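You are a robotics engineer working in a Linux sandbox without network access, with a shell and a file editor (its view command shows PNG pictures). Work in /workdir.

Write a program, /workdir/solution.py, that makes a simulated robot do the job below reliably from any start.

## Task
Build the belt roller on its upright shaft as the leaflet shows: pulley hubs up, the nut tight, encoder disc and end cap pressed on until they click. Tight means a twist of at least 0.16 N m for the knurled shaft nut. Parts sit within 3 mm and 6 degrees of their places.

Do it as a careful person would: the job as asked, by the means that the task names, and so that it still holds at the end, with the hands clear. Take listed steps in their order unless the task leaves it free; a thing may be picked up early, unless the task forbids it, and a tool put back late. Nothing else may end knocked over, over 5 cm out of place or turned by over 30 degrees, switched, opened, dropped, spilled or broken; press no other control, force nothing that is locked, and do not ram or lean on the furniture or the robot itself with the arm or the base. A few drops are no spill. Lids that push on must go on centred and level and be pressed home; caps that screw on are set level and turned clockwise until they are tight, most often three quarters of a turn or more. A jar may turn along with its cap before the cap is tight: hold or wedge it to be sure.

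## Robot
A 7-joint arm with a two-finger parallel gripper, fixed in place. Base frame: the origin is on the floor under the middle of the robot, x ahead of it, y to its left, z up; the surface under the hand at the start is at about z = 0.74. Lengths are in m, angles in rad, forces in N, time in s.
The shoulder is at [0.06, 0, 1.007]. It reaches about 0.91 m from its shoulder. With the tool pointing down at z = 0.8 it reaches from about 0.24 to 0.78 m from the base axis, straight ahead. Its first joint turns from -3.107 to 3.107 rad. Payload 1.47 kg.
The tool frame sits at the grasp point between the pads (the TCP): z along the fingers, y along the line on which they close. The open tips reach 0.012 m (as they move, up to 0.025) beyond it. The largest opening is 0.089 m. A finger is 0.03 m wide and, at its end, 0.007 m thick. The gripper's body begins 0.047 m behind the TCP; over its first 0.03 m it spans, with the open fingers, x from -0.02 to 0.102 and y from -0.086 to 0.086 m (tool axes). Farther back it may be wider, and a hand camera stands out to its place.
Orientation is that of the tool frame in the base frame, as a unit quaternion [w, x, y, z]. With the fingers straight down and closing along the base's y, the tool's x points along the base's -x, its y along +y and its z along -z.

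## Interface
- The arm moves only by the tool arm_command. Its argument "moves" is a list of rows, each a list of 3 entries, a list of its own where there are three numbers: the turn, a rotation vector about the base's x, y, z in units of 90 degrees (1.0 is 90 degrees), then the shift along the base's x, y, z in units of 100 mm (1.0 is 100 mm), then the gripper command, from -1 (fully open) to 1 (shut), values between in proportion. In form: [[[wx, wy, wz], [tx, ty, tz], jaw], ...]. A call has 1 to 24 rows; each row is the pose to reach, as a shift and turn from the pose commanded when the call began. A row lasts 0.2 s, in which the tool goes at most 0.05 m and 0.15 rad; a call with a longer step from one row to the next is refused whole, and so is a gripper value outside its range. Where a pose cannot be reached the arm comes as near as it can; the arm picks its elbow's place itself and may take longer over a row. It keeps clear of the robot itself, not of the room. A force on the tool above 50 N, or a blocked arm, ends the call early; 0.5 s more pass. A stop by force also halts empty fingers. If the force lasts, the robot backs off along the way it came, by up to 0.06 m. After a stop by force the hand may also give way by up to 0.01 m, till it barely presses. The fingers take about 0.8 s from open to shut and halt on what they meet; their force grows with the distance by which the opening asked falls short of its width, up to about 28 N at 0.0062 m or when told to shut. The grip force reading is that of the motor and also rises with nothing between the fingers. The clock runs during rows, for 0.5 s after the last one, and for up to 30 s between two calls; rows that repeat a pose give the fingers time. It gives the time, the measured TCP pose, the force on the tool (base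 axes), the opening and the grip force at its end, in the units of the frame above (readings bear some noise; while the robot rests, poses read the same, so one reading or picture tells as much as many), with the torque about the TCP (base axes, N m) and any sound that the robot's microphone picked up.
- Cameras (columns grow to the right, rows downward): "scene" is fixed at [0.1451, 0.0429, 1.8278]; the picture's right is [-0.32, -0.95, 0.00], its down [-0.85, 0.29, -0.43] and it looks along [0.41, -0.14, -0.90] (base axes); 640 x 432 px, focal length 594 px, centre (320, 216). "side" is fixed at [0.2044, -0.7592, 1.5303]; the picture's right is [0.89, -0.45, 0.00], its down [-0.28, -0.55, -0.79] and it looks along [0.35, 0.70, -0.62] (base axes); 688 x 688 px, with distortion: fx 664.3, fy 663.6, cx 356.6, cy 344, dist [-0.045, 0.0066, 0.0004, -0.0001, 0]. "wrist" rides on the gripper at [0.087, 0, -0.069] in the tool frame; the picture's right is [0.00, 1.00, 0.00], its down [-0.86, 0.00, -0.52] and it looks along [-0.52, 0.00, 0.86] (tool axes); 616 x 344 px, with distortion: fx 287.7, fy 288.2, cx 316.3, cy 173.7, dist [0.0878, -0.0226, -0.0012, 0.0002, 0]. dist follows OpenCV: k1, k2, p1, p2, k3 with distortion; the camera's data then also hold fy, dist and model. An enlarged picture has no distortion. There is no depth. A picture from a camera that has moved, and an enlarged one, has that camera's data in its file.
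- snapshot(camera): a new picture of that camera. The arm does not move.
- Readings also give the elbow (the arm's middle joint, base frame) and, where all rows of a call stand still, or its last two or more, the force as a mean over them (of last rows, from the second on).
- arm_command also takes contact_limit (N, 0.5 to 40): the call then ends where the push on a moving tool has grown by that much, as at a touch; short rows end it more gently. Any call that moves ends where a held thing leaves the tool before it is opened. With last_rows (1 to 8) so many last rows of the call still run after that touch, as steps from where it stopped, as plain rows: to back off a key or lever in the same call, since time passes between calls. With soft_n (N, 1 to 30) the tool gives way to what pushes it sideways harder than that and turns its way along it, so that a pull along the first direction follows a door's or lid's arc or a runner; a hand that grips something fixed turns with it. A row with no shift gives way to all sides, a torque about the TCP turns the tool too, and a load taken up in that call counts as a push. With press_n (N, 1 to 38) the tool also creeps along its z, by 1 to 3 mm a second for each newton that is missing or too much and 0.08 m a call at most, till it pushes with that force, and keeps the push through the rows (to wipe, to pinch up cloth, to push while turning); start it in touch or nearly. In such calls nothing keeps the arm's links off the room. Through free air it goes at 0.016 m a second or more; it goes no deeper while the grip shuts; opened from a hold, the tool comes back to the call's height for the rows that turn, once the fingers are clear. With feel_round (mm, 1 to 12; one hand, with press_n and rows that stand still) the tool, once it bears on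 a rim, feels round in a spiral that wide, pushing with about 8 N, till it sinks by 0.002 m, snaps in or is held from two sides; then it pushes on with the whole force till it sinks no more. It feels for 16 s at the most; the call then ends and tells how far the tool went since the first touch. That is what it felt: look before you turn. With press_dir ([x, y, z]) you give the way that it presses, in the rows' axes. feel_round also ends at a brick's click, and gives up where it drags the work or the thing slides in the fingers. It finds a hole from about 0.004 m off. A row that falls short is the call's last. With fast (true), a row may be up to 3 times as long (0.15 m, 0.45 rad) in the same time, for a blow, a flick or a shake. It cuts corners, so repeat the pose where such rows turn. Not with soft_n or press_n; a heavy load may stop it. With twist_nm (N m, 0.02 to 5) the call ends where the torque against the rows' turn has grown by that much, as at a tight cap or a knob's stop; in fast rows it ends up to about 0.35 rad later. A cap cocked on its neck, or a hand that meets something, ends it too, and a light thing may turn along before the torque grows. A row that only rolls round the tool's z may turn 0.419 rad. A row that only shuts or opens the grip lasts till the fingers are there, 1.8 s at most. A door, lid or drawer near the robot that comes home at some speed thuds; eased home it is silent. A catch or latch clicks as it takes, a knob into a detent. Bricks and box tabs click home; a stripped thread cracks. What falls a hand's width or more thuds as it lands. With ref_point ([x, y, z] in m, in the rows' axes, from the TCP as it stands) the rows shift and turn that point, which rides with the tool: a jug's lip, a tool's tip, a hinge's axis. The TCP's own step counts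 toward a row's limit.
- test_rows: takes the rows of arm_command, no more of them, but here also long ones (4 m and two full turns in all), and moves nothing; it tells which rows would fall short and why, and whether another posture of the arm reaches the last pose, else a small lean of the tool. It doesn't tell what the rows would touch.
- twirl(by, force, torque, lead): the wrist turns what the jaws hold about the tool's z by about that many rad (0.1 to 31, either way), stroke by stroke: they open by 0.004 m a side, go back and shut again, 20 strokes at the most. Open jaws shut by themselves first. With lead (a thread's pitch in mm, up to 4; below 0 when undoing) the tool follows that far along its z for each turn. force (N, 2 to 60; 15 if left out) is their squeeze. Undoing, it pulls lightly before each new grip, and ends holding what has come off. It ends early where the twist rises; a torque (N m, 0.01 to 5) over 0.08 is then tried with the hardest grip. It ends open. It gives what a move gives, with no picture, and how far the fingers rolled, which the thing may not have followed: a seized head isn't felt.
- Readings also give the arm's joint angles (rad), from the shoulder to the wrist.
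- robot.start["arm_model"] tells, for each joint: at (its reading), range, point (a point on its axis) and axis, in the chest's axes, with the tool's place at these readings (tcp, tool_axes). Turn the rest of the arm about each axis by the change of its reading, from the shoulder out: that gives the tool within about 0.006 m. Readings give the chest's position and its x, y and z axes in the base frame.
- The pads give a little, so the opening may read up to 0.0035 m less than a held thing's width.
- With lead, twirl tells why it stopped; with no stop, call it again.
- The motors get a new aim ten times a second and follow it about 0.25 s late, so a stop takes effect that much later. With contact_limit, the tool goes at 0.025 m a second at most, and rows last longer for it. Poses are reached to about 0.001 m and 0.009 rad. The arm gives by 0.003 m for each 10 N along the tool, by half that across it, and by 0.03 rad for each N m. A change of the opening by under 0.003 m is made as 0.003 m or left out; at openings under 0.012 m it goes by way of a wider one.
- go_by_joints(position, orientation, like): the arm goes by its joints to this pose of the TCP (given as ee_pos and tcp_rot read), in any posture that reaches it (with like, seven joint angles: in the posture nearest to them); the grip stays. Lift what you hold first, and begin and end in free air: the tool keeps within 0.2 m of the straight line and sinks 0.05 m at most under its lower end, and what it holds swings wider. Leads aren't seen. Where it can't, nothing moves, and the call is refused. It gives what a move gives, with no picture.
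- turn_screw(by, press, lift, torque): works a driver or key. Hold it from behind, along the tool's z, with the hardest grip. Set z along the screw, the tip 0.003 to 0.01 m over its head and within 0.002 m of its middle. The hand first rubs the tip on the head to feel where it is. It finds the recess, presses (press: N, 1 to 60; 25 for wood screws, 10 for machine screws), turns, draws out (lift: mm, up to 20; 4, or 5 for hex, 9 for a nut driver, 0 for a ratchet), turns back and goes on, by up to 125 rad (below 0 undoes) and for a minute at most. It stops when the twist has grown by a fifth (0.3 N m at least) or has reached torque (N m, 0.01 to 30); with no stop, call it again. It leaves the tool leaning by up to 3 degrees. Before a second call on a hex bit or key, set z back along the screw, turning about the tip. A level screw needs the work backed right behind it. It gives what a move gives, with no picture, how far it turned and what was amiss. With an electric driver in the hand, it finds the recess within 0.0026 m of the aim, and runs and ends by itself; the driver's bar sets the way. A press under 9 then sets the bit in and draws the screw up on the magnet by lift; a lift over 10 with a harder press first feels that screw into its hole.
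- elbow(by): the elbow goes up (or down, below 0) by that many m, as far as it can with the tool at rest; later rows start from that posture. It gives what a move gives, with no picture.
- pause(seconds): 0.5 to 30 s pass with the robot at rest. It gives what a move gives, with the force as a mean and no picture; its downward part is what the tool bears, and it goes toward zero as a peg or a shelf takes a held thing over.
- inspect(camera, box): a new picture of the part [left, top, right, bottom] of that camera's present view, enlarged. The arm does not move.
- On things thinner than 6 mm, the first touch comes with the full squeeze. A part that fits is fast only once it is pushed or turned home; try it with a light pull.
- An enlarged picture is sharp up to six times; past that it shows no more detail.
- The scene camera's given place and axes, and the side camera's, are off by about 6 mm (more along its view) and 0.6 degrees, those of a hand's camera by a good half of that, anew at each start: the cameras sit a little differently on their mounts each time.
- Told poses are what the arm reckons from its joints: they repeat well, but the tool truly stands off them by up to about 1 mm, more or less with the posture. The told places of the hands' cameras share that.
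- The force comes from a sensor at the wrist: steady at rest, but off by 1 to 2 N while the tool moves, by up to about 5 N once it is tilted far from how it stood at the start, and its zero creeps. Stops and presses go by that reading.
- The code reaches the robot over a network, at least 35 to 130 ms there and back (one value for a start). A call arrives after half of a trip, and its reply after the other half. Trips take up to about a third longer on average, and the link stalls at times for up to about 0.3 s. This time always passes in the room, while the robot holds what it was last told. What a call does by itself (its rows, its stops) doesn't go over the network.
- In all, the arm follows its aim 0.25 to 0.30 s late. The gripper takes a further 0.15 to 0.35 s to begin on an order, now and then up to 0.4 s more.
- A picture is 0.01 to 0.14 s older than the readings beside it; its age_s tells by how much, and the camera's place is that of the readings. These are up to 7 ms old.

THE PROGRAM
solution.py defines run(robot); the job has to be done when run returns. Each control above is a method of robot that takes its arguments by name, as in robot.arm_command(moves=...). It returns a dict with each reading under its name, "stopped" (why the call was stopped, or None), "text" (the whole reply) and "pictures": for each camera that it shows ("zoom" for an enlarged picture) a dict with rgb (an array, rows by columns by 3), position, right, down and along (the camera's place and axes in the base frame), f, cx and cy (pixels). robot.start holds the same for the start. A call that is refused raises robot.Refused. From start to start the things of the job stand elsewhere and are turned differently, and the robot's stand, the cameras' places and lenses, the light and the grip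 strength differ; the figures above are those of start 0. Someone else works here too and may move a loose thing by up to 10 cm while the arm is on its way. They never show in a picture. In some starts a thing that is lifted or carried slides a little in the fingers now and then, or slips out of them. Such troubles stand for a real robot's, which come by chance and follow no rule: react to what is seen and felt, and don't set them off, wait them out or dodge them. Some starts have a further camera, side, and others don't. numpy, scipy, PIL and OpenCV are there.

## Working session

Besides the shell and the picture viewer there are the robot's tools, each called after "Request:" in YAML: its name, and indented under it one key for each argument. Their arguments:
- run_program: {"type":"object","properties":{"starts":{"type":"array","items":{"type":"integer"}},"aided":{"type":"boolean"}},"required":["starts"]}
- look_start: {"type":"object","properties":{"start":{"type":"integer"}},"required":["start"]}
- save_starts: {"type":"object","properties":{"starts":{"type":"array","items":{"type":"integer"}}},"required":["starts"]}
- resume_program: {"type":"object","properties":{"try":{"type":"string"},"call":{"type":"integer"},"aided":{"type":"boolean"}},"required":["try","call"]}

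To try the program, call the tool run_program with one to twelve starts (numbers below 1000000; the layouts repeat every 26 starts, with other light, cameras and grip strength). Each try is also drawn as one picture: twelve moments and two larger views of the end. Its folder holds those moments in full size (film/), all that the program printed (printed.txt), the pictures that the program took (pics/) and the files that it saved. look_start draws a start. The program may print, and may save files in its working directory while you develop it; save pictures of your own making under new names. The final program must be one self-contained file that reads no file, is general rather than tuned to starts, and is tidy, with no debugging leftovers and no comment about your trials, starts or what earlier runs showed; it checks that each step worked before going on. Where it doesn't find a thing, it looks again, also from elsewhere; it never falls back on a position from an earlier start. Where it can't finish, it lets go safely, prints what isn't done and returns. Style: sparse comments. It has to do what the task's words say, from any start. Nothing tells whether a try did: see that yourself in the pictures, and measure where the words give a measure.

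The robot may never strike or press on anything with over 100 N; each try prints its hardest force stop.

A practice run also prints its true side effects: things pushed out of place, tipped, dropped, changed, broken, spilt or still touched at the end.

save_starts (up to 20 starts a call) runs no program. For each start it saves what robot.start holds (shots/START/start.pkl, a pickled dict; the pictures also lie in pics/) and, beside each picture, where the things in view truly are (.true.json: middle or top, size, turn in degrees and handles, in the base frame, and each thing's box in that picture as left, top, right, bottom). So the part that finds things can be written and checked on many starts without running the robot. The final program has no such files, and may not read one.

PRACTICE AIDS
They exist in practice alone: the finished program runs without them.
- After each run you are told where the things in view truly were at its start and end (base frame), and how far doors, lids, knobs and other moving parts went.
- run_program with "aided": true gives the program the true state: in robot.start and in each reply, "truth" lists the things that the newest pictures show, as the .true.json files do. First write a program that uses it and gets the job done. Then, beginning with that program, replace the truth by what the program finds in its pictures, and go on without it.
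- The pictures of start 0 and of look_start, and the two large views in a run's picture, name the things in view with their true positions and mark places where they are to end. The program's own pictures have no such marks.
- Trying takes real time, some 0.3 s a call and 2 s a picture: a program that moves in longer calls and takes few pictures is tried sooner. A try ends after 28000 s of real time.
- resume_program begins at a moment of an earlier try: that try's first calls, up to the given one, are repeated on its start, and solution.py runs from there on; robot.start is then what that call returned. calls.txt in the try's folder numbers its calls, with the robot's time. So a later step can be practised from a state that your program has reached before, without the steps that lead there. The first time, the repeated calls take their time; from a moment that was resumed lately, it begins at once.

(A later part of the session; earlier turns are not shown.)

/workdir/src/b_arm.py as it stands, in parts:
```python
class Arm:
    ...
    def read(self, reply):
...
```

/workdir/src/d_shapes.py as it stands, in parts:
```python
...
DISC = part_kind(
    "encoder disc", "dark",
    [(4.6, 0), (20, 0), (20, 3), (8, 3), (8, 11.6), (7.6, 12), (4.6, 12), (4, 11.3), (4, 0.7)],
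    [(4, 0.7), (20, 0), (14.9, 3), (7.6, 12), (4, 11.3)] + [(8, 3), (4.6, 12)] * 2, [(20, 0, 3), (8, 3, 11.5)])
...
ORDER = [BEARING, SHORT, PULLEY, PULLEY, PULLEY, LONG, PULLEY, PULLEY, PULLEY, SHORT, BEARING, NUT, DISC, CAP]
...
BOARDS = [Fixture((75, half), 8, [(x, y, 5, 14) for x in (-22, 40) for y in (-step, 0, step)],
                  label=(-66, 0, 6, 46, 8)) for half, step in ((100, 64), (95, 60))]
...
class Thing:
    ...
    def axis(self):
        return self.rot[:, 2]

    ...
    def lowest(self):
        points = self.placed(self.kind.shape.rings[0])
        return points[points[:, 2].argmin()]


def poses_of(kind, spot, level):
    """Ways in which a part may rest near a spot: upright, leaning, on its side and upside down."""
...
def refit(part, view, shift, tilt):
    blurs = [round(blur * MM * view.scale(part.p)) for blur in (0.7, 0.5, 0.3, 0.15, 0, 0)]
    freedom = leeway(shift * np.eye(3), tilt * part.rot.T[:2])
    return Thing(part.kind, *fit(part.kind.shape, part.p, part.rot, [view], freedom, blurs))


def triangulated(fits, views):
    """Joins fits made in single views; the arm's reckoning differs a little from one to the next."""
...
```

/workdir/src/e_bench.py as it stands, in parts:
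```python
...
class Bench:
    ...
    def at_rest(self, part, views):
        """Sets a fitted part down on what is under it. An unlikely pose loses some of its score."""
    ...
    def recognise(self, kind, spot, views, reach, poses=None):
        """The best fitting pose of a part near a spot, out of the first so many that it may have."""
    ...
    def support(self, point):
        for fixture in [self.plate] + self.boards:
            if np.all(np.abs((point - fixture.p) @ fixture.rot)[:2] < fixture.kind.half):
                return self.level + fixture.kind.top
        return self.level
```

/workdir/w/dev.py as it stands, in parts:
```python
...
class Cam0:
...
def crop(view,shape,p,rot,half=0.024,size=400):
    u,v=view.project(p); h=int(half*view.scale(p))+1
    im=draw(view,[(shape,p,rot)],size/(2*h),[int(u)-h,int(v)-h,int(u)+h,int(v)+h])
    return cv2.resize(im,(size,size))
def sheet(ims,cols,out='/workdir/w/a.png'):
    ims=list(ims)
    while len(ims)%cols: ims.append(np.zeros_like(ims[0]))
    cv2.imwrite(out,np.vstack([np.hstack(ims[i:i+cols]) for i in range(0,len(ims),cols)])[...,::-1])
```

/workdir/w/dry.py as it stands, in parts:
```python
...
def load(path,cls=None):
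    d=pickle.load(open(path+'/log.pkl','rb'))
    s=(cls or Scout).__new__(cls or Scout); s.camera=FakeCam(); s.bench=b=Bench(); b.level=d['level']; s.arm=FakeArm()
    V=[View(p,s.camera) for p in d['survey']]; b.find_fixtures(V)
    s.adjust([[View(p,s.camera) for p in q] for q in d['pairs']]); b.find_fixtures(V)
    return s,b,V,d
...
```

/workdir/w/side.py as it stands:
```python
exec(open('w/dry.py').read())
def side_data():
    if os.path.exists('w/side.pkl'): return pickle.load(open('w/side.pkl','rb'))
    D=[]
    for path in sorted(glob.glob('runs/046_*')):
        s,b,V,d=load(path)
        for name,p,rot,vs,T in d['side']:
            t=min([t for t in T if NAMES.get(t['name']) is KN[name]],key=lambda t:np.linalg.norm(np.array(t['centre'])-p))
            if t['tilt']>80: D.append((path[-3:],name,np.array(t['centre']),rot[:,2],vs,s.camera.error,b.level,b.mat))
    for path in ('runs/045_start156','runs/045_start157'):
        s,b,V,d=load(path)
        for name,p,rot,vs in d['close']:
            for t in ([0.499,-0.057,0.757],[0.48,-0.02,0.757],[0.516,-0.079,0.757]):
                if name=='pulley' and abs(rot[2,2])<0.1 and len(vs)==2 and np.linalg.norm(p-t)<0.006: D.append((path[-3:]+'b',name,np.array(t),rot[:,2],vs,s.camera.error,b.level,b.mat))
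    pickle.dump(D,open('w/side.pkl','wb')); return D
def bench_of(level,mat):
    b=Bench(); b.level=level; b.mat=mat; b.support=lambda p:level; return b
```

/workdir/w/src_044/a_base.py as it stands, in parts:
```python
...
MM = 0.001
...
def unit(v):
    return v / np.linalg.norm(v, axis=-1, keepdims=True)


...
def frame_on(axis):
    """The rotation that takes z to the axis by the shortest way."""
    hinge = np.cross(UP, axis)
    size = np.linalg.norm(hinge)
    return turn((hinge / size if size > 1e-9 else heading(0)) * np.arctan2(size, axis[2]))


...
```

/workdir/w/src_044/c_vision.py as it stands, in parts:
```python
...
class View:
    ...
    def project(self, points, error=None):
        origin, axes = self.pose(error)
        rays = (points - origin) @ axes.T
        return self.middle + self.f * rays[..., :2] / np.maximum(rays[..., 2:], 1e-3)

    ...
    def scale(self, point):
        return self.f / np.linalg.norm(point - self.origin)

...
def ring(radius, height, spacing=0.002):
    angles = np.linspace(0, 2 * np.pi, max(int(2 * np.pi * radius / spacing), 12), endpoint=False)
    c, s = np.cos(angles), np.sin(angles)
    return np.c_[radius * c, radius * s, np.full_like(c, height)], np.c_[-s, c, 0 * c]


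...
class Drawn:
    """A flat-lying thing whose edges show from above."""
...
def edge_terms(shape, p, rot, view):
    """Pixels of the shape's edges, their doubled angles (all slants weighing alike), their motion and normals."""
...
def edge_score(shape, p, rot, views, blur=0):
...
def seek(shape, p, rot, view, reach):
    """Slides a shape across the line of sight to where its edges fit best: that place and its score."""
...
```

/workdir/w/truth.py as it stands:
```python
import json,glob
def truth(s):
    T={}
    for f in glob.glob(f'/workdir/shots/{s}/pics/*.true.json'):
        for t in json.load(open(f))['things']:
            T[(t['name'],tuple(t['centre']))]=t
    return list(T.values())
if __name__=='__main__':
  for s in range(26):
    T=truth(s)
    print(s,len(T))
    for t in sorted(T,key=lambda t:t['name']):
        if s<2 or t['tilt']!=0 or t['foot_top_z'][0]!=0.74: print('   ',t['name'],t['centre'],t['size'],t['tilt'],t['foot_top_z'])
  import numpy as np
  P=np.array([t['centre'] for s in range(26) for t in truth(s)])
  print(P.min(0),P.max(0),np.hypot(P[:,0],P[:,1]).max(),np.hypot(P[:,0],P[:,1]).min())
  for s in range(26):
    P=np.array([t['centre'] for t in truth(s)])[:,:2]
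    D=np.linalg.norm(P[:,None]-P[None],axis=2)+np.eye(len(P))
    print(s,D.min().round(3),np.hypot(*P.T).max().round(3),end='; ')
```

```bash
cd /workdir && ls runs/047_start156 runs/047_start156/film | head -40; grep -n "encoder\|TROUBLE\|DROP\|parts" runs/047_start156/trace.txt | tail -30 | cut -c1-220; cat w/dry.py w/sim2.py w/dev.py
```

```text
runs/047_start156:
calls.txt
film
film.png
log.pkl
pics
printed.txt
solution.py
trace.txt

runs/047_start156/film:
00_0s.png
01_73s.png
02_146s.png
03_293s.png
04_468s.png
05_804s.png
06_994s.png
07_1363s.png
08_1694s.png
09_2332s.png
10_2723s.png
11_3076s.png
359:[1528 2488s] study encoder disc [ 0.6913 -0.0999  0.7419] moved [-2.7  0.3 -8.6] score 0.35 tilt 164
360:[1528 2488s] parts 2 of 2 [('encoder disc', [0.691, -0.1, 0.742], 0.35, 164)]
361:[1542 2510s] study encoder disc [ 0.6912 -0.1     0.7419] moved [-0.1 -0.1  0. ] score 0.34 tilt 164
362:[1542 2510s] TROUBLE in choose no encoder disc is in sight that the fingers can get at
364:[1585 2570s] study encoder disc [ 0.6913 -0.1001  0.7417] moved [-2.9  0.  -8.8] score 0.34 tilt 164
365:[1585 2570s] parts 2 of 2 [('encoder disc', [0.691, -0.1, 0.742], 0.34, 164)]
366:[1599 2592s] study encoder disc [ 0.6913 -0.1     0.742 ] moved [-0.   0.1  0.3] score 0.36 tilt 164
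367:[1599 2592s] TROUBLE in choose no encoder disc is in sight that the fingers can get at
369:[1642 2651s] study encoder disc [ 0.6913 -0.1002  0.7422] moved [-2.9 -0.2 -8.3] score 0.36 tilt 164
370:[1642 2651s] parts 2 of 2 [('encoder disc', [0.691, -0.1, 0.742], 0.36, 164)]
371:[1656 2673s] study encoder disc [ 0.6914 -0.1     0.742 ] moved [ 0.   0.2 -0.2] score 0.35 tilt 164
372:[1656 2673s] TROUBLE in choose no encoder disc is in sight that the fingers can get at
375:[1703 2739s] study encoder disc [ 0.6913 -0.1002  0.7418] moved [-3.1  0.2 -8.7] score 0.34 tilt 164
376:[1703 2739s] parts 2 of 2 [('encoder disc', [0.691, -0.1, 0.742], 0.34, 164)]
377:[1717 2760s] study encoder disc [ 0.6912 -0.1     0.7417] moved [-0.1  0.2 -0.2] score 0.32 tilt 164
378:[1717 2760s] TROUBLE in choose no encoder disc is in sight that the fingers can get at
380:[1759 2819s] study encoder disc [ 0.6911 -0.1     0.7419] moved [-2.8  0.2 -8.7] score 0.33 tilt 165
381:[1759 2819s] parts 2 of 2 [('encoder disc', [0.691, -0.1, 0.742], 0.33, 165)]
382:[1773 2841s] study encoder disc [ 0.6913 -0.0999  0.7419] moved [0.2 0.1 0. ] score 0.35 tilt 164
383:[1773 2841s] TROUBLE in choose no encoder disc is in sight that the fingers can get at
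385:[1816 2899s] study encoder disc [ 0.6914 -0.1     0.7425] moved [-2.9  0.3 -8.2] score 0.33 tilt 164
386:[1816 2899s] parts 2 of 2 [('encoder disc', [0.691, -0.1, 0.742], 0.33, 164)]
387:[1830 2921s] study encoder disc [ 0.6912 -0.1001  0.7416] moved [-0.2 -0.  -0.9] score 0.35 tilt 164
388:[1830 2921s] TROUBLE in choose no encoder disc is in sight that the fingers can get at
390:[1873 2980s] study encoder disc [ 0.6911 -0.1001  0.742 ] moved [-3.3  0.2 -8.5] score 0.36 tilt 164
391:[1873 2980s] parts 2 of 2 [('encoder disc', [0.691, -0.1, 0.742], 0.36, 164)]
392:[1887 3002s] study encoder disc [ 0.6913 -0.1001  0.7418] moved [ 0.3  0.  -0.2] score 0.33 tilt 164
393:[1887 3002s] TROUBLE in choose no encoder disc is in sight that the fingers can get at
396:[1935 3070s] study encoder disc [ 0.6913 -0.1     0.7419] moved [-2.9  0.  -8.6] score 0.34 tilt 164
397:[1935 3070s] parts 2 of 2 [('encoder disc', [0.691, -0.1, 0.742], 0.34, 164)]
exec(open('w/dev.py').read())
import os
np.set_printoptions(legacy='1.25')
NAMES={'ball bearing':BEARING,'short spacer':SHORT,'long spacer':LONG,'belt pulley':PULLEY,'knurled shaft nut':NUT,'encoder disc':DISC,'shaft end cap':CAP}
KN={k.name:k for k in ORDER}
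START=pickle.load(open('shots/0/start.pkl','rb'))
class FakeArm:
    def __init__(s):
        s.model=Kinematics(START); s.p,s.rot=READY; s.q=s.model.solve(*READY); s.opening=s.width=FULL_OPENING; s.path=[]
    def move(s,p,rot=None,**k):
        rot=s.rot if rot is None else rot; sp=turn_between(s.rot,rot)
        for f in np.linspace(0,1,12)[1:]:
            q=s.model.solve(s.p+f*(p-s.p),turn(f*sp)@s.rot,s.q)
            if q is not None: s.q=q
        s.p,s.rot=p,rot; s.path.append(p)
    def jaws(s,w): s.width=s.opening=w
class FakeCam(Cam0):
    def __init__(s,e=None):
        Cam0.__init__(s,e); w=START['pictures']['wrist']; R=Rotation.from_quat(np.roll(START['tcp_rot'],-1)).as_matrix()
        s.place=R.T@(np.array(w['position'])-START['ee_pos']); s.axes=np.array([w[k] for k in ('right','down','along')])@R
    def look(s,*a): return None
def load(path,cls=None):
    d=pickle.load(open(path+'/log.pkl','rb'))
    s=(cls or Scout).__new__(cls or Scout); s.camera=FakeCam(); s.bench=b=Bench(); b.level=d['level']; s.arm=FakeArm()
    V=[View(p,s.camera) for p in d['survey']]; b.find_fixtures(V)
    s.adjust([[View(p,s.camera) for p in q] for q in d['pairs']]); b.find_fixtures(V)
    return s,b,V,d
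def layout(path): return int(path.split('start')[1])%26
# planning-only recovery of parts that lie badly
src=open('w/sim.py').read(); exec(src[:src.index('for path in sys.argv')])
s,b,V,d=load('runs/030_start133',Sim); s.camera.look=lambda *a,s=s: FakeView(s)
for kind in dict.fromkeys(ORDER):
    if len(sys.argv)>1 and not any(kind.name.startswith(a) for a in sys.argv[1:]): continue
    for tilt,yaw,spot in [(180,0,(0.52,0.3)),(180,0,(0.76,-0.3))]*(not kind.two_faced)+[(90,y,p) for y,p in ((0,(0.52,0.3)),(90,(0.52,0.3)),(200,(0.76,-0.3)),(290,(0.76,-0.3)))]*(kind is not DISC)+[(155,y,(0.52,0.3)) for y in (0,90,180)]*(kind in(DISC,PULLEY)):
        s.arm=SimArm(s); s.held=s.grip=None; s.tried_grips=[]; s.fails=0; s.notes=[]
        b.stack=ORDER[:ORDER.index(kind)]; rot=turn(heading(np.radians(yaw))*np.radians(tilt))
        b.parts=[Thing(kind,np.r_[spot,b.level-(kind.shape.rings[0]@rot[2]).min()],rot)]; t0=time.time()
        try: s.add(kind); r='ok'
        except Exception as e: r='FAIL'
        print(kind.name,tilt,yaw,spot,r,' '.join(s.notes),'bad',s.arm.bad,'t',round(time.time()-t0),flush=True)
import pickle,glob,json,time,sys
sys.path.insert(0,'/workdir/w')
for f in sorted(glob.glob('/workdir/src/[a-y]_*.py')): exec(compile(open(f).read(),f,'exec'))
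from truth import truth
np.set_printoptions(precision=4,suppress=True,linewidth=170)
class Cam0:
    def __init__(s,e=None): s.error=np.zeros(6) if e is None else np.array(e)
def draw(view,items,z=3,box=None,gamma=0.6):
    im=view.rgb; x0=y0=0
    if box is not None:
        x0,y0,x1,y1=[int(b) for b in box]
        im=cv2.getRectSubPix(im,(x1-x0,y1-y0),((x0+x1-1)/2,(y0+y1-1)/2))
    im=(255*(im/255.)**gamma).astype(np.uint8)
    im=cv2.resize(im,None,fx=z,fy=z,interpolation=cv2.INTER_CUBIC)
    for shape,p,rot in items:
        for u,v in edge_terms(shape,p,rot,view)[0]:
            cv2.circle(im,(int(((u-x0+0.5)*z-0.5)*16),int(((v-y0+0.5)*z-0.5)*16)),14,(255,0,255),-1,cv2.LINE_AA,4)
    return im
def crop(view,shape,p,rot,half=0.024,size=400):
    u,v=view.project(p); h=int(half*view.scale(p))+1
    im=draw(view,[(shape,p,rot)],size/(2*h),[int(u)-h,int(v)-h,int(u)+h,int(v)+h])
    return cv2.resize(im,(size,size))
def sheet(ims,cols,out='/workdir/w/a.png'):
    ims=list(ims)
    while len(ims)%cols: ims.append(np.zeros_like(ims[0]))
    cv2.imwrite(out,np.vstack([np.hstack(ims[i:i+cols]) for i in range(0,len(ims),cols)])[...,::-1])
```

```bash
cd /workdir && cat > w/t41.py <<'E'
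exec(open('w/dry.py').read())
s,b,V,d=load('runs/047_start156')
ims=[]
cl=[c for c in d['close'] if c[0]=='encoder disc' and len(c[3])>=2]
name,p,rot,vs=cl[-1]
views=[View(v,s.camera) for v in vs]
b.stack=ORDER[:12]
f=b.recognise(DISC,p,views,0.008)
print(f.p,f.axis,f.score,f.lowest(),b.plate.p,b.plate.rot)
for v in views[:2]:
    ims.append(crop(v,DISC.shape,f.p,f.rot,0.035,500))
    ims.append(crop(v,DISC.shape,f.p+1,f.rot,0.035,500)*0 + cv2.resize(cv2.getRectSubPix((255*(v.rgb/255.)**0.6).astype(np.uint8),(2*int(0.035*v.scale(f.p)),)*2,tuple(v.project(f.p))),(500,500)))
sheet(ims,2)
E
OMP_NUM_THREADS=1 python w/t41.py; tail -12 runs/047_start156/printed.txt | cut -c1-300
```

```text
[ 0.6913 -0.1     0.742 ] [-0.2731  0.0032 -0.962 ] 0.3427671615288159 [ 0.6969 -0.0991  0.7341] [ 0.6354 -0.0556  0.7398] [[ 1.     0.002  0.   ]
 [-0.002  1.     0.   ]
 [ 0.     0.     1.   ]]
  File "solution.py", line 1714, in build
    try: _build(s)
         ~~~~~~^^^
  File "solution.py", line 1624, in build
    self.add(kind)
    ~~~~~~~~^^^^^^
  File "solution.py", line 1617, in add
    raise Trouble(f"the {kind.name} is not on the shaft")
<run_path>.Trouble: the encoder disc is not on the shaft

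Stopped: the encoder disc is not on the shaft.
Not done: encoder disc, end cap
```

View /workdir/w/a.png

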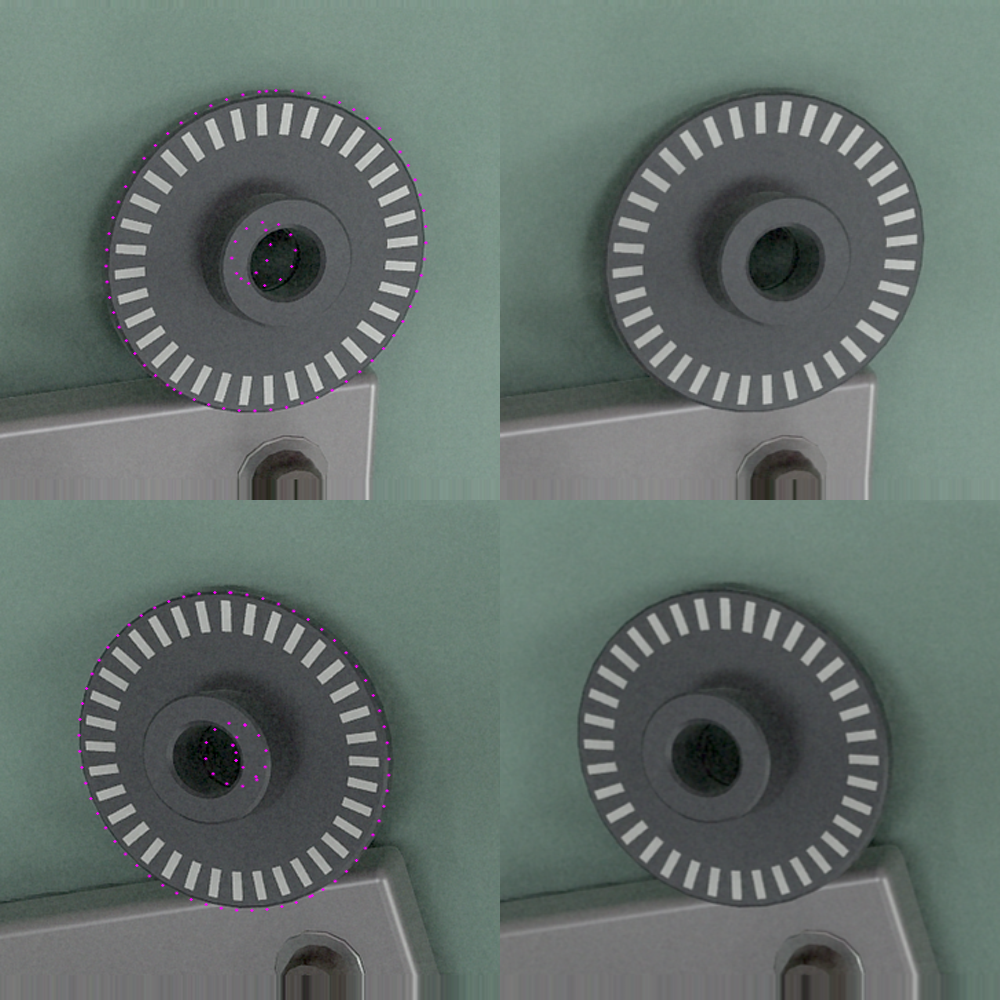

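```bash
cd /workdir && cat > w/t41.py <<'E'
exec(open('w/dry.py').read())
s,b,V,d=load('runs/047_start156')
cl=[c for c in d['close'] if c[0]=='encoder disc' and len(c[3])>=2]
b.stack=ORDER[:12]
ims=[]
for name,p,rot,vs in cl[-2:]:
    views=[View(v,s.camera) for v in vs]
    kind=DISC; spot=p; guesses=[]
    print('spot',p,rot[:,2],'support',b.support(spot))
    for guess in poses_of(kind, spot, b.support(spot)):
        places, scores = zip(*(seek(kind.shape, guess.p, guess.rot, view, 0.008) for view in views))
        guesses.append((sum(scores), places, guess.rot))
    for sc, places, rot in guesses[:1] + sorted(guesses[1:], key=lambda guess: -guess[0])[:10]:
        fits = [refit(Thing(kind, p, rot), view, 0.0015, 0.1) for p, view in zip(places, views)]
        t=triangulated(fits, views); r=b.at_rest(t,views)
        print(round(sc,3),rot[:,2],'->',[round(f.score,2) for f in fits],t.p,t.axis,round(t.score,2),round(r.score,2),round(t.lowest()[2],4))
        if t.axis[2]>0 and len(ims)<6 and rot[2,2]<0.99: ims+= [crop(v,DISC.shape,f.p,f.rot,0.026,400) for v,f in zip(views,fits)]
sheet(ims,2)
E
OMP_NUM_THREADS=1 python w/t41.py; cat w/bench.py; cat w/t6.py
```

```text
spot [ 0.6911 -0.1001  0.742 ] [-0.2742  0.0059 -0.9617] support 0.7398458333333333
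0.69 [0. 0. 1.] -> [0.28, 0.29, 0.25, 0.27] [ 0.6939 -0.1     0.7513] [ 0.2524 -0.0039  0.9676] 0.28 0.25 0.7405
1.31 [-0.342   0.     -0.9397] -> [0.4, 0.48, 0.32, 0.47] [ 0.6913 -0.1001  0.7418] [-0.2752  0.0091 -0.9614] 0.47 0.33 0.734
1.027 [ 0.2588 -0.      0.9659] -> [0.27, 0.28, 0.25, 0.28] [ 0.6939 -0.1     0.7513] [ 0.2529 -0.0039  0.9675] 0.28 0.25 0.7405
0.947 [-0.2418  0.2418 -0.9397] -> [0.39, 0.21, 0.29, 0.25] [ 0.6905 -0.0987  0.7383] [-0.3148  0.0944 -0.9445] 0.33 -0.03 0.7302
0.846 [ 0. -0. -1.] -> [0.41, 0.38, 0.46, 0.4] [ 0.6912 -0.0999  0.7419] [-0.2379  0.0052 -0.9713] 0.43 0.29 0.7343
0.841 [-0.2418 -0.2418 -0.9397] -> [0.37, 0.2, 0.18, 0.38] [ 0.6907 -0.1003  0.7401] [-0.3132 -0.0681 -0.9472] 0.36 0.0 0.732
0.813 [0.183  0.183  0.9659] -> [0.27, 0.29, 0.22, 0.28] [ 0.6938 -0.1001  0.7512] [0.261  0.0003 0.9653] 0.29 0.26 0.7402
0.813 [ 0.183  -0.183   0.9659] -> [0.27, 0.28, 0.15, 0.28] [ 0.6939 -0.1001  0.7513] [ 0.246  -0.0113  0.9692] 0.28 0.25 0.7406
0.777 [ 0.      0.342  -0.9397] -> [0.23, 0.17, 0.18, 0.17] [ 0.6914 -0.0967  0.7386] [-0.1139  0.3778 -0.9189] 0.2 -0.16 0.7301
0.757 [-0.5567  0.3214 -0.766 ] -> [0.23, 0.16, 0.23, 0.21] [ 0.6904 -0.0983  0.7425] [-0.4473  0.2733 -0.8516] 0.17 0.03 0.7335
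0.745 [ 0.      0.6428 -0.766 ] -> [0.48, 0.13, 0.17, 0.12] [ 0.6931 -0.0995  0.7478] [-0.199   0.6677 -0.7174] 0.28 0.22 0.7382
spot [ 0.6943 -0.1     0.7506] [ 0.2448 -0.0223  0.9693] support 0.7398458333333333
0.746 [0. 0. 1.] -> [0.27, 0.26, 0.29, 0.26] [ 0.6938 -0.1     0.7513] [0.2554 0.0052 0.9668] 0.28 0.25 0.7404
1.238 [-0.342   0.     -0.9397] -> [0.46, 0.36, 0.51, 0.46] [ 0.6913 -0.1     0.742 ] [-0.2731  0.0032 -0.962 ] 0.48 0.34 0.7341
1.028 [ 0.2588 -0.      0.9659] -> [0.25, 0.26, 0.28, 0.26] [ 0.6938 -0.1     0.7513] [0.2582 0.0034 0.9661] 0.27 0.24 0.7404
0.953 [-0.2418  0.2418 -0.9397] -> [0.48, 0.26, 0.2, 0.33] [ 0.6909 -0.0995  0.7418] [-0.2849  0.1494 -0.9468] 0.39 0.25 0.7337
0.898 [ 0. -0. -1.] -> [0.37, 0.36, 0.38, 0.46] [ 0.6913 -0.0999  0.7414] [-0.2604 -0.0387 -0.9647] 0.42 0.28 0.7337
0.884 [-0.2418 -0.2418 -0.9397] -> [0.38, 0.35, 0.22, 0.21] [ 0.6905 -0.1003  0.7395] [-0.3008 -0.1104 -0.9473] 0.35 -0.01 0.7314
0.868 [-0.5567 -0.3214 -0.766 ] -> [0.37, 0.17, 0.15, 0.17] [ 0.6922 -0.0995  0.7467] [-0.5316 -0.3104 -0.788 ] 0.26 0.2 0.7373
0.812 [0.183  0.183  0.9659] -> [0.29, 0.26, 0.29, 0.24] [ 0.6938 -0.1     0.7509] [0.2758 0.0075 0.9612] 0.29 0.26 0.7396
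0.811 [ 0.      0.6428 -0.766 ] -> [0.18, 0.45, 0.14, 0.18] [ 0.6927 -0.0986  0.7459] [-0.18    0.65   -0.7383] 0.3 0.16 0.7364
0.798 [ 0.     -0.342  -0.9397] -> [0.38, 0.17, 0.19, 0.15] [ 0.6917 -0.1013  0.7403] [-0.1766 -0.2231 -0.9587] 0.23 -0.13 0.7324
0.796 [ 0.183  -0.183   0.9659] -> [0.25, 0.27, 0.28, 0.15] [ 0.6939 -0.1     0.7516] [ 0.2619 -0.0115  0.965 ] 0.27 0.24 0.7405
# vision benchmark: python w/bench.py MODE [patchfile]   MODE in s (first surveys), l (later surveys), c (close), o (on shaft / sight)
exec(open('w/dry.py').read())
import multiprocessing as mp
MODE=sys.argv[1]
if len(sys.argv)>2 and sys.argv[2].endswith('.py'): exec(open(sys.argv[2]).read())
PATHS=[p for p in sorted(glob.glob('runs/024_*')+glob.glob('runs/028_*')+glob.glob('runs/0[3-9]*_*')) if os.path.exists(p+'/trace.txt') or '024_' in p]
PATHS=[p for p in PATHS if os.path.exists(p+'/log.pkl')]
if os.environ.get('P'): PATHS=[p for p in PATHS if any(p.endswith('start'+x) or x.endswith('_') and x in p for x in os.environ['P'].split(','))]
def match(part,T):
    c=[t for t in T if NAMES[t['name']] is part.kind and np.linalg.norm(np.array(t['centre'])[:2]-part.p[:2])<0.008]
    return c[0] if c else None
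def tilt(part):
    a=degrees_between(part.axis,UP); return min(a,180-a) if part.kind.two_faced else a
def one(path):
    out=[]; stats=[]
    try: s,b,V,d=load(path)
    except Exception as e: return [f'{path} LOAD {e!r}'],[]
    stats.append(('err',np.abs((s.camera.error-d['error'])*[1,1,1,.25,.25,.25]).max()*1000))
    T=[t for t in truth(layout(path)) if t['name'] in NAMES]; tag=path.split('start')[1]
    if MODE in 'sl':
        jobs=[(0,V)] if MODE=='s' else [(n,[View(x,s.camera) for x in pics]) for n,pics in d.get('surveys',[])[:4]]
        for n,V in jobs:
            b.stack=ORDER[:n]; t0=time.process_time(); b.find_fixtures(V); D=b.find_parts(V); weak=[]
            for p in filter(b.is_new,D):
                b.parts.append(p)
                if p.score<=0.34: out.append(f'{tag}/{n} doubt {p.kind.name} {p.p.round(3)} {p.score:.2f} {bool(match(p,T))}')
            stats.append(('false',max([p.score for p in D if not match(p,T)]+[0]))); stats.append(('cpu',time.process_time()-t0))
            if len(b.parts)!=14-n: out.append(f'{tag}/{n} short of {14-n-len(b.parts)} '+str([(t['name'],t['centre']) for t in T if n==0 and not any(match(p,[t]) for p in b.parts)]))
            for p in b.parts:
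                t=match(p,T)
                if not t: out.append(f'{tag}/{n} other {p.kind.name} {p.p.round(3)} {p.score:.2f} tilt {tilt(p):.0f}'); continue
                stats.append((p.kind.name,p.score))
                if abs(tilt(p)-min(t['tilt'],180-t['tilt']))>17 or abs(p.p[2]-t['centre'][2])>0.004: out.append(f'{tag}/{n} pose {p.kind.name} {p.p.round(3)} {p.score:.2f} tilt {tilt(p):.0f} true {t["tilt"]} z {t["centre"][2]}')
    if MODE=='c':
        for nm,p,rot,pics in d.get('close',[])[:18]:
            views=[View(x,s.camera) for x in pics]
            if len(views)!=2: continue
            t0=time.process_time(); r=b.recognise(KN[nm],p,views,0.008); stats.append(('cpu',time.process_time()-t0)); t=match(Thing(KN[nm],p,rot),T); col=b.has_its_colour(r,views)
            if t: stats.append((nm,r.score))
            if not t or not col or r.score<0.36 or abs(tilt(r)-min(t['tilt'],180-t['tilt']))>4 or abs(r.p[2]-t['centre'][2])>0.002: out.append(f'{tag} {nm} {r.p.round(3)} {r.score:.2f} tilt {tilt(r):.0f} colour {col} true {t and (t["tilt"],t["centre"][2])}')
    if MODE=='o':
        for nm,p,rot,pic in d.get('sight',[]):
            v=View(pic,s.camera); r=s.sight(Thing(KN[nm],p,rot),0.002 if np.linalg.norm((p-b.tip)[:2])<0.002 else 0.004,v)
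            on=np.linalg.norm((p-b.tip)[:2])<0.002; stats.append((('on ' if on else 'pre ')+nm,r.score)); col=b.has_its_colour(r,[v])
            if r.score<0.3 or on and not col: out.append(f'{tag} {"on" if on else "pre"} {nm} {p.round(3)} {r.score:.2f} {col}')
    return out,stats
with mp.get_context('fork').Pool(2) as pool: R=pool.map(one,PATHS,1)
lines=[l for o,_ in R for l in o]
print('\n'.join(lines[:int(os.environ.get('N',30))])); print(len(lines),'lines')
S={}
for _,st in R:
    for k,v in st: S.setdefault(k,[]).append(v)
print('; '.join(f'{k} n{len(v)} {np.min(v):.2f}/{np.percentile(v,10):.2f}/{np.median(v):.2f}/{np.max(v):.2f}' for k,v in sorted(S.items())))
exec(open('w/side.py').read())
import multiprocessing as mp
if len(sys.argv)>1: exec(open(sys.argv[1]).read())
D=side_data()
def one(i):
    tag,name,p,axis,vs,err,level,mat=D[i]; b=bench_of(level,mat); W=[View(v,Cam0(err)) for v in vs]; out=[]
    for views in ([W[:2],W] if len(W)>2 else [W]):
        f=b.recognise(KN[name],p+[0.003,-0.003,0],views,0.008); a=degrees_between(f.axis,axis); a=min(a,180-a) if f.kind.two_faced else a
        out.append((round(f.score,2),np.linalg.norm(f.p-p)<0.0028 and a<8,b.has_its_colour(f,views)))
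    return out
with mp.get_context('fork').Pool(2) as pool: R=pool.map(one,[i for i in range(len(D))],1)
for name in ('pulley','bearing','nut','long spacer'):
    for k in (0,1):
        print(name,2+2*k,' '.join(f"{r[k][0]:.2f}{'' if r[k][1] else 'X'}{'' if r[k][2] else 'c'}" for r,d in zip(R,D) if d[1]==name and len(r)>k))
```

```bash
cd /workdir && grep -h "encoder disc.*tilt" runs/0[34]*/trace.txt | grep -v "tilt [0-3]$" | sed 's/moved.*score/score/' | awk '{$1="";$2=""; print}' | cut -c1-100 | sort | uniq | awk 'NR%2==0' | head -40; echo; grep -c . /dev/null; grep -h "study encoder disc.*tilt 0$" runs/0[34]*/trace.txt | sed 's/.*score //' | sort | awk '{printf "%s ",$1}'; grep -l "encoder disc.*tilt 1[0-9][0-9]" runs/*/trace.txt; grep -H "DROP encoder" runs/*/trace.txt
```

```text
  study encoder disc [ 0.6911 -0.1001 0.742 ] score 0.36 tilt 164
  study encoder disc [ 0.6912 -0.1 0.7417] score 0.35 tilt 164
  study encoder disc [ 0.6912 -0.1 0.7419] score 0.34 tilt 164
  study encoder disc [ 0.6912 -0.1001 0.7416] score 0.35 tilt 164
  study encoder disc [ 0.6913 -0.1 0.7419] score 0.34 tilt 164
  study encoder disc [ 0.6913 -0.1001 0.7417] score 0.34 tilt 164
  study encoder disc [ 0.6913 -0.1002 0.7417] score 0.34 tilt 164
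  study encoder disc [ 0.6913 -0.1002 0.7422] score 0.36 tilt 164
  study encoder disc [ 0.6914 -0.1 0.7425] score 0.33 tilt 164

0
0.40 0.43 0.44 0.45 0.45 0.45 0.45 0.45 0.46 0.46 0.46 0.46 0.46 0.47 0.47 0.47 0.48 0.48 0.48 0.48 0.49 0.49 0.49 0.49 0.49 0.49 0.49 0.50 0.50 0.50 0.50 0.51 0.51 0.51 0.51 0.52 0.52 0.52 0.52 0.53 0.55 0.56 runs/028_start104/trace.txt
runs/047_start156/trace.txt
runs/047_start156/trace.txt:[1364 2239s] DROP encoder disc [ 0.6886 -0.0996  0.985 ]
```

```bash
cd /workdir && ls -lt w/*.py | head -30; grep -l "resume\|robot.start\[" w/*.py; grep -n "encoder disc" runs/028_start104/trace.txt | cut -c1-200 | head; head -c 1500 w/p46.py; ls runs | tr '\n' ' '
```

```text
-rw-r--r-- 1 agent agent  1069 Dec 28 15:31 w/t41.py
-rw-r--r-- 1 agent agent  5495 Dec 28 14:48 w/log.py
-rw-r--r-- 1 agent agent   783 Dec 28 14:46 w/drop.py
-rw-r--r-- 1 agent agent  3255 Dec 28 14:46 w/sim.py
-rw-r--r-- 1 agent agent  6356 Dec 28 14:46 w/p46.py
-rw-r--r-- 1 agent agent   599 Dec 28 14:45 w/t8.py
-rw-r--r-- 1 agent agent  1433 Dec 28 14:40 w/t7.py
-rw-r--r-- 1 agent agent  1525 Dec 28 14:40 w/p45.py
-rw-r--r-- 1 agent agent   441 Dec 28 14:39 w/p44.py
-rw-r--r-- 1 agent agent   863 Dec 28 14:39 w/t6.py
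-rw-r--r-- 1 agent agent  1453 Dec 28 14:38 w/t5.py
-rw-r--r-- 1 agent agent   916 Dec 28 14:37 w/t4.py
-rw-r--r-- 1 agent agent  1049 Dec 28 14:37 w/side.py
-rw-r--r-- 1 agent agent   682 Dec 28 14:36 w/t3.py
-rw-r--r-- 1 agent agent  1814 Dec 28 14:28 w/e23.py
-rw-r--r-- 1 agent agent   850 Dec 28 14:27 w/t2.py
-rw-r--r-- 1 agent agent   473 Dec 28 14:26 w/t1.py
-rw-r--r-- 1 agent agent   586 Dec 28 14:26 w/ex.py
-rw-r--r-- 1 agent agent   323 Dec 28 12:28 w/p43.py
-rw-r--r-- 1 agent agent  3401 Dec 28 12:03 w/sim_v.py
-rw-r--r-- 1 agent agent 13341 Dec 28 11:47 w/p42.py
-rw-r--r-- 1 agent agent  1238 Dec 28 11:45 w/e22.py
-rw-r--r-- 1 agent agent   968 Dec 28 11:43 w/t40.py
-rw-r--r-- 1 agent agent  1604 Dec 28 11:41 w/e21.py
-rw-r--r-- 1 agent agent   332 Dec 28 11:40 w/links.py
-rw-r--r-- 1 agent agent   911 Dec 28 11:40 w/t39.py
-rw-r--r-- 1 agent agent   508 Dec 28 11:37 w/t38.py
-rw-r--r-- 1 agent agent   818 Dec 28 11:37 w/t37.py
-rw-r--r-- 1 agent agent   922 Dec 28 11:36 w/t36.py
-rw-r--r-- 1 agent agent   899 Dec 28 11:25 w/e20.py
w/e20.py
w/e21.py
227:[638 975s] study encoder disc [0.5153 0.0751 0.7366] moved [ 0.   0.1 -9.5] score 0.42 tilt 180
228:[638 975s] TROUBLE in pick the encoder disc cannot be gripped where it lies
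229:[666 1006s] parts 2 of 2 [('encoder disc', [0.516, 0.075, 0.746], 0.32, 0)]
231:[673 1027s] study encoder disc [0.5153 0.0748 0.7359] moved [ -0.2  -0.5 -10.2] score 0.43 tilt 180
232:[673 1027s] TROUBLE in pick the encoder disc cannot be gripped where it lies
233:[701 1060s] parts 2 of 2 [('encoder disc', [0.666, -0.101, 0.76], 0.4, 143)]
234:[707 1079s] TROUBLE in study the encoder disc is not where it was seen
235:[707 1079s] TROUBLE in pick the encoder disc is not where it was seen
237:[741 1129s] study encoder disc [0.5153 0.0749 0.7369] moved [ 0.1 -0.3 -9.2] score 0.43 tilt 180
238:[741 1129s] TROUBLE in pick the encoder disc cannot be gripped where it lies
exec(open('w/ed.py').read())
between('src/e_bench.py','    def strays(self','    def missing','''    def strays(self, views):
        """Places where something shows that no known part accounts for. Those clear of the fixtures come first."""
        points = np.array([point for view in views for _, point in self.spots(view)]).reshape(-1, 3)
        for part in self.parts:
            points = points[np.linalg.norm((points - part.p)[:, :2], axis=1) > part.kind.radius + 0.012]
        worth = np.where(self.heights(0.012) > self.level + MM, 0.3, 1)
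        while len(points):
            near = np.linalg.norm(points[:, None] - points, axis=-1) < 0.014
            middle = points[near[np.argmax(near @ worth[tuple(cells(points).T)])]].mean(0)
            yield middle
            points = points[np.linalg.norm(points - middle, axis=1) > 0.025]

''')
sub('src/e_bench.py','def free_spot(self, without=None):','def free_spot(self, without=None, aside=0.0):')
sub('src/e_bench.py','''        worth = np.minimum(room, 0.06) - 0.05 * np.linalg.norm(points - [0.5, self.tip[1], self.level], axis=-1)
''','''        wish = [0.5, self.tip[1] + aside, self.level]
        worth = np.minimum(room, 0.06) - 0.05 * np.linalg.norm(points - wish, axis=-1)
''')
between('src/g_scout.py','    def survey(self','    def calibrate','''    def survey(self, views=()):
        """Finds the loose parts, looking again from elsewhere while some are missing."""
        bench, visited = self.bench, []
        for atte003_start0 004_start0 005_start0 006_start0 007_start0 008_start28 008_start34 008_start44 008_start45 009_start44 010_start0 011_start0 012_start0 013_start0 014_start0 015_start0 016_start0 017_start0 018_start0 019_start0 020_start0 021_start52 021_start54 021_start57 021_start60 021_start61 021_start63 021_start66 021_start68 021_start71 021_start73 021_start75 021_start77 022_start0 022_start27 023_start0 023_start27 023_start29 024_start80 024_start86 024_start89 024_start91 024_start97 024_start99 025_start104 026_start104 027_start104 028_start104 029_start0 030_start131 030_start132 030_start133 030_start134 030_start135 030_start136 031_start28 032_start137 032_start138 032_start139 032_start140 032_start141 032_start142 033_start138 034_start143 034_start144 034_start145 034_start146 034_start147 034_start148 035_start149 035_start150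 035_start151 035_start152 035_start153 035_start174 036_start150 037_start27 038_start150 039_start150 040_start27 041_start150 042_start150 043_start150 044_start150 044_start152 044_start154 044_start155 044_start165 044_start167 045_start156 045_start157 045_start158 046_start157 046_start159 046_start160 046_start161 046_start162 046_start163 047_start156 047_start157 047_start158 047_start164 
```

```bash
cd /workdir && cat w/truth.py | head -30; python - <<'E'
import json,glob
f=sorted(glob.glob('/workdir/shots/0/pics/*true.json')+glob.glob('/workdir/shots/0/*true.json'))[0]
d=json.load(open(f)); d=d if isinstance(d,list) else list(d.values())[0]
print([x for x in d if 'disc' in x.get('name','')])
E
cat > w/t42.py <<'E'
exec(open('w/dry.py').read())
def rings(views,p,rot,kind=DISC):
    out=[]
    for r,z in dict.fromkeys(map(tuple,kind.shape.circles)):
        sh=copy.copy(kind.shape); sh.rings=ring(r,z); sh.walls=[]
        out.append(f'{r*1000:.1f},{z*1000+6:.1f}:{np.mean([edge_score(sh,q,R,[v])*max(1,30/max(1,len(edge_terms(sh,q,R,v)[0]))) for v,q,R in zip(views,p,rot)]):.2f}')
    for r,z in ((18.5,3),(18.8,3),(19.1,3),(14.6,3),(20,3),(8,12),(8,11.6),(4,12),(4.3,12),(4,0)):
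        sh=copy.copy(kind.shape); sh.rings=ring(r*MM,(z-6)*MM); sh.walls=[]
        try: out.append(f'[{r},{z}:{np.mean([edge_score(sh,q,R,[v])*max(1,30/max(1,len(edge_terms(sh,q,R,v)[0]))) for v,q,R in zip(views,p,rot)]):.2f}]')
        except Exception: pass
    return ' '.join(out)
ims=[]
for path in ['runs/047_start156','runs/028_start104','runs/044_start152','runs/044_start154','runs/044_start165','runs/047_start157']:
    s,b,V,d=load(path)
    cl=[c for c in d['close'] if c[0]=='encoder disc' and len(c[3])>=2]
    name,p,rot,vs=cl[-1] if '156' in path else cl[0]
    views=[View(v,s.camera) for v in vs][:2]
    p=np.r_[p[:2],b.support(p)+0.006]; R=np.eye(3)
    if '156' in path: p=np.array([0.6939,-0.1,0.7513]); R=frame_on(unit(np.array([0.2524,-0.0039,0.9676])))
    fits=[refit(Thing(DISC,seek(DISC.shape,p,R,v,0.005)[0],R),v,0.0015,0.02) for v in views]
    print(path[-8:],[round(f.score,2) for f in fits],rings(views,[f.p for f in fits],[f.rot for f in fits]))
    ims.append(crop(views[0],DISC.shape,fits[0].p,fits[0].rot,0.023,500))
sheet(ims,3)
E
OMP_NUM_THREADS=1 python w/t42.py
```

```text
import json,glob
def truth(s):
    T={}
    for f in glob.glob(f'/workdir/shots/{s}/pics/*.true.json'):
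        for t in json.load(open(f))['things']:
            T[(t['name'],tuple(t['centre']))]=t
    return list(T.values())
if __name__=='__main__':
  for s in range(26):
    T=truth(s)
    print(s,len(T))
    for t in sorted(T,key=lambda t:t['name']):
        if s<2 or t['tilt']!=0 or t['foot_top_z'][0]!=0.74: print('   ',t['name'],t['centre'],t['size'],t['tilt'],t['foot_top_z'])
  import numpy as np
  P=np.array([t['centre'] for s in range(26) for t in truth(s)])
  print(P.min(0),P.max(0),np.hypot(P[:,0],P[:,1]).max(),np.hypot(P[:,0],P[:,1]).min())
  for s in range(26):
    P=np.array([t['centre'] for t in truth(s)])[:,:2]
    D=np.linalg.norm(P[:,None]-P[None],axis=2)+np.eye(len(P))
    print(s,D.min().round(3),np.hypot(*P.T).max().round(3),end='; ')
start156 [0.24, 0.26] 4.0,0.7:0.15 20.0,0.0:0.41 14.9,3.0:0.10 7.6,12.0:0.22 4.0,11.3:0.22 8.0,3.0:0.13 4.6,12.0:0.50 [18.5,3:-0.11] [18.8,3:0.03] [19.1,3:0.01] [14.6,3:0.03] [20,3:0.17] [8,12:0.26] [8,11.6:0.30] [4,12:0.27] [4.3,12:0.14] [4,0:0.11]
start104 [0.47, 0.44] 4.0,0.7:0.51 20.0,0.0:0.75 14.9,3.0:0.16 7.6,12.0:0.61 4.0,11.3:0.21 8.0,3.0:0.53 4.6,12.0:0.49 [18.5,3:-0.11] [18.8,3:0.14] [19.1,3:0.09] [14.6,3:0.02] [20,3:0.22] [8,12:0.43] [8,11.6:0.36] [4,12:0.25] [4.3,12:0.24] [4,0:0.11]
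start152 [0.45, 0.46] 4.0,0.7:0.50 20.0,0.0:0.73 14.9,3.0:0.14 7.6,12.0:0.62 4.0,11.3:0.22 8.0,3.0:0.63 4.6,12.0:0.45 [18.5,3:-0.07] [18.8,3:0.14] [19.1,3:0.05] [14.6,3:0.02] [20,3:0.19] [8,12:0.43] [8,11.6:0.39] [4,12:0.20] [4.3,12:0.26] [4,0:0.08]
start154 [0.48, 0.49] 4.0,0.7:0.48 20.0,0.0:0.72 14.9,3.0:0.18 7.6,12.0:0.68 4.0,11.3:0.23 8.0,3.0:0.68 4.6,12.0:0.54 [18.5,3:-0.11] [18.8,3:0.15] [19.1,3:0.10] [14.6,3:0.03] [20,3:0.18] [8,12:0.39] [8,11.6:0.35] [4,12:0.22] [4.3,12:0.20] [4,0:0.09]
start165 [0.52, 0.51] 4.0,0.7:0.55 20.0,0.0:0.77 14.9,3.0:0.17 7.6,12.0:0.68 4.0,11.3:0.22 8.0,3.0:0.77 4.6,12.0:0.53 [18.5,3:-0.10] [18.8,3:0.15] [19.1,3:0.08] [14.6,3:0.02] [20,3:0.20] [8,12:0.43] [8,11.6:0.42] [4,12:0.22] [4.3,12:0.15] [4,0:0.11]
start157 [0.51, 0.47] 4.0,0.7:0.44 20.0,0.0:0.71 14.9,3.0:0.22 7.6,12.0:0.61 4.0,11.3:0.16 8.0,3.0:0.66 4.6,12.0:0.57 [18.5,3:-0.16] [18.8,3:0.12] [19.1,3:0.18] [14.6,3:0.04] [20,3:0.23] [8,12:0.36] [8,11.6:0.25] [4,12:0.23] [4.3,12:0.15] [4,0:0.09]Traceback (most recent call last):
  File "<stdin>", line 4, in <module>
TypeError: 'float' object is not iterable
```

View /workdir/w/a.png

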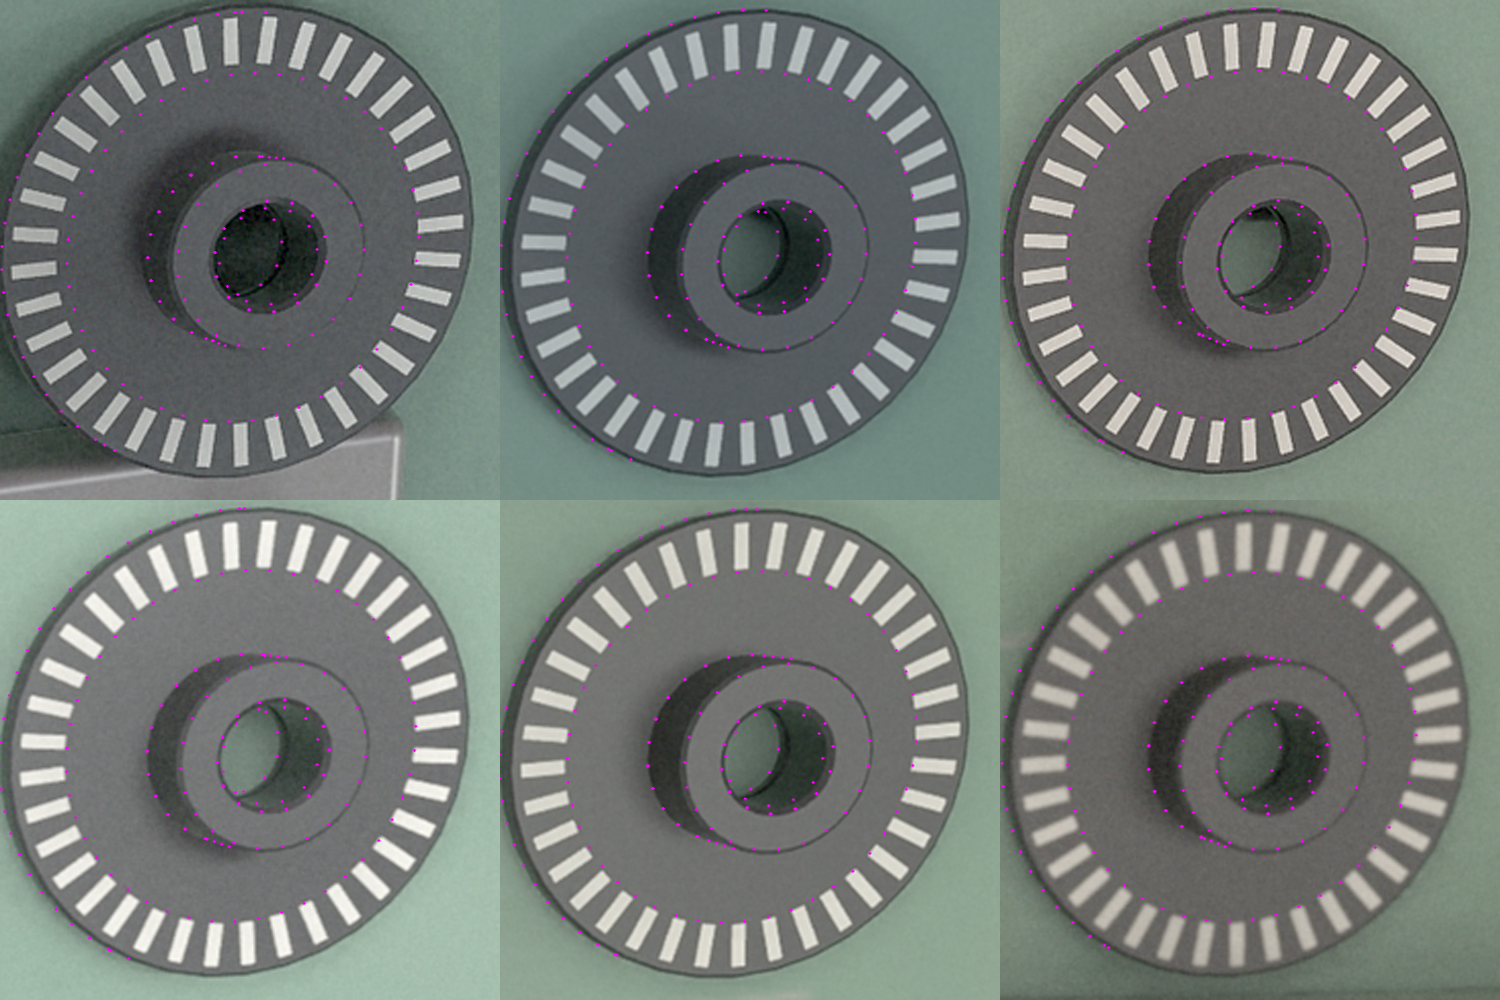

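```bash
cd /workdir && cat > w/t42.py <<'E'
exec(open('w/dry.py').read())
data=[]
for path in ['runs/047_start156','runs/028_start104','runs/044_start152','runs/044_start154','runs/044_start165','runs/047_start157']:
    s,b,V,d=load(path)
    cl=[c for c in d['close'] if c[0]=='encoder disc' and len(c[3])>=2]
    name,p,rot,vs=cl[-1] if '156' in path else cl[0]
    data.append((path,p,vs,s.camera.error,b.level,b.mat,b.plate,b.boards,b.tip))
pickle.dump([(a,p,vs,e,l,m,(pl.p,pl.rot),[(BOARDS.index(x.kind),x.p,x.rot) for x in bo],t) for a,p,vs,e,l,m,pl,bo,t in data],open('w/disc.pkl','wb'))
E
OMP_NUM_THREADS=1 python w/t42.py
cat > w/t43.py <<'E'
exec(open('w/dry.py').read())
D=pickle.load(open('w/disc.pkl','rb'))
tot={}
for path,p,vs,e,l,m,pl,bo,t in D[1:]:
    views=[View(v,Cam0(e)) for v in vs][:2]
    p=np.r_[p[:2],l+0.006]; R=np.eye(3)
    fits=[refit(Thing(DISC,seek(DISC.shape,p,R,v,0.005)[0],R),v,0.0015,0.02) for v in views]
    for r in np.arange(19.2,20.41,0.2):
        for z in (2.0,2.3,2.6,3,3.3):
            sh=Drawn([ring(r*MM,(z-6)*MM)])
            tot.setdefault((round(r,1),z),[]).extend(edge_score(sh,f.p,f.rot,[v]) for v,f in zip(views,fits))
for r in np.arange(19.2,20.41,0.2): print(round(r,1),[round(np.mean(tot[round(r,1),z]),2) for z in (2.0,2.3,2.6,3,3.3)])
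E
OMP_NUM_THREADS=1 python w/t43.py
```

```text
19.2 [0.14, 0.09, 0.06, 0.09, 0.18]
19.4 [0.28, 0.26, 0.27, 0.31, 0.29]
19.6 [0.28, 0.41, 0.52, 0.5, 0.43]
19.8 [0.32, 0.35, 0.32, 0.31, 0.32]
20.0 [0.45, 0.34, 0.26, 0.2, 0.19]
20.2 [0.28, 0.22, 0.18, 0.16, 0.15]
20.4 [0.22, 0.22, 0.2, 0.17, 0.16]
```

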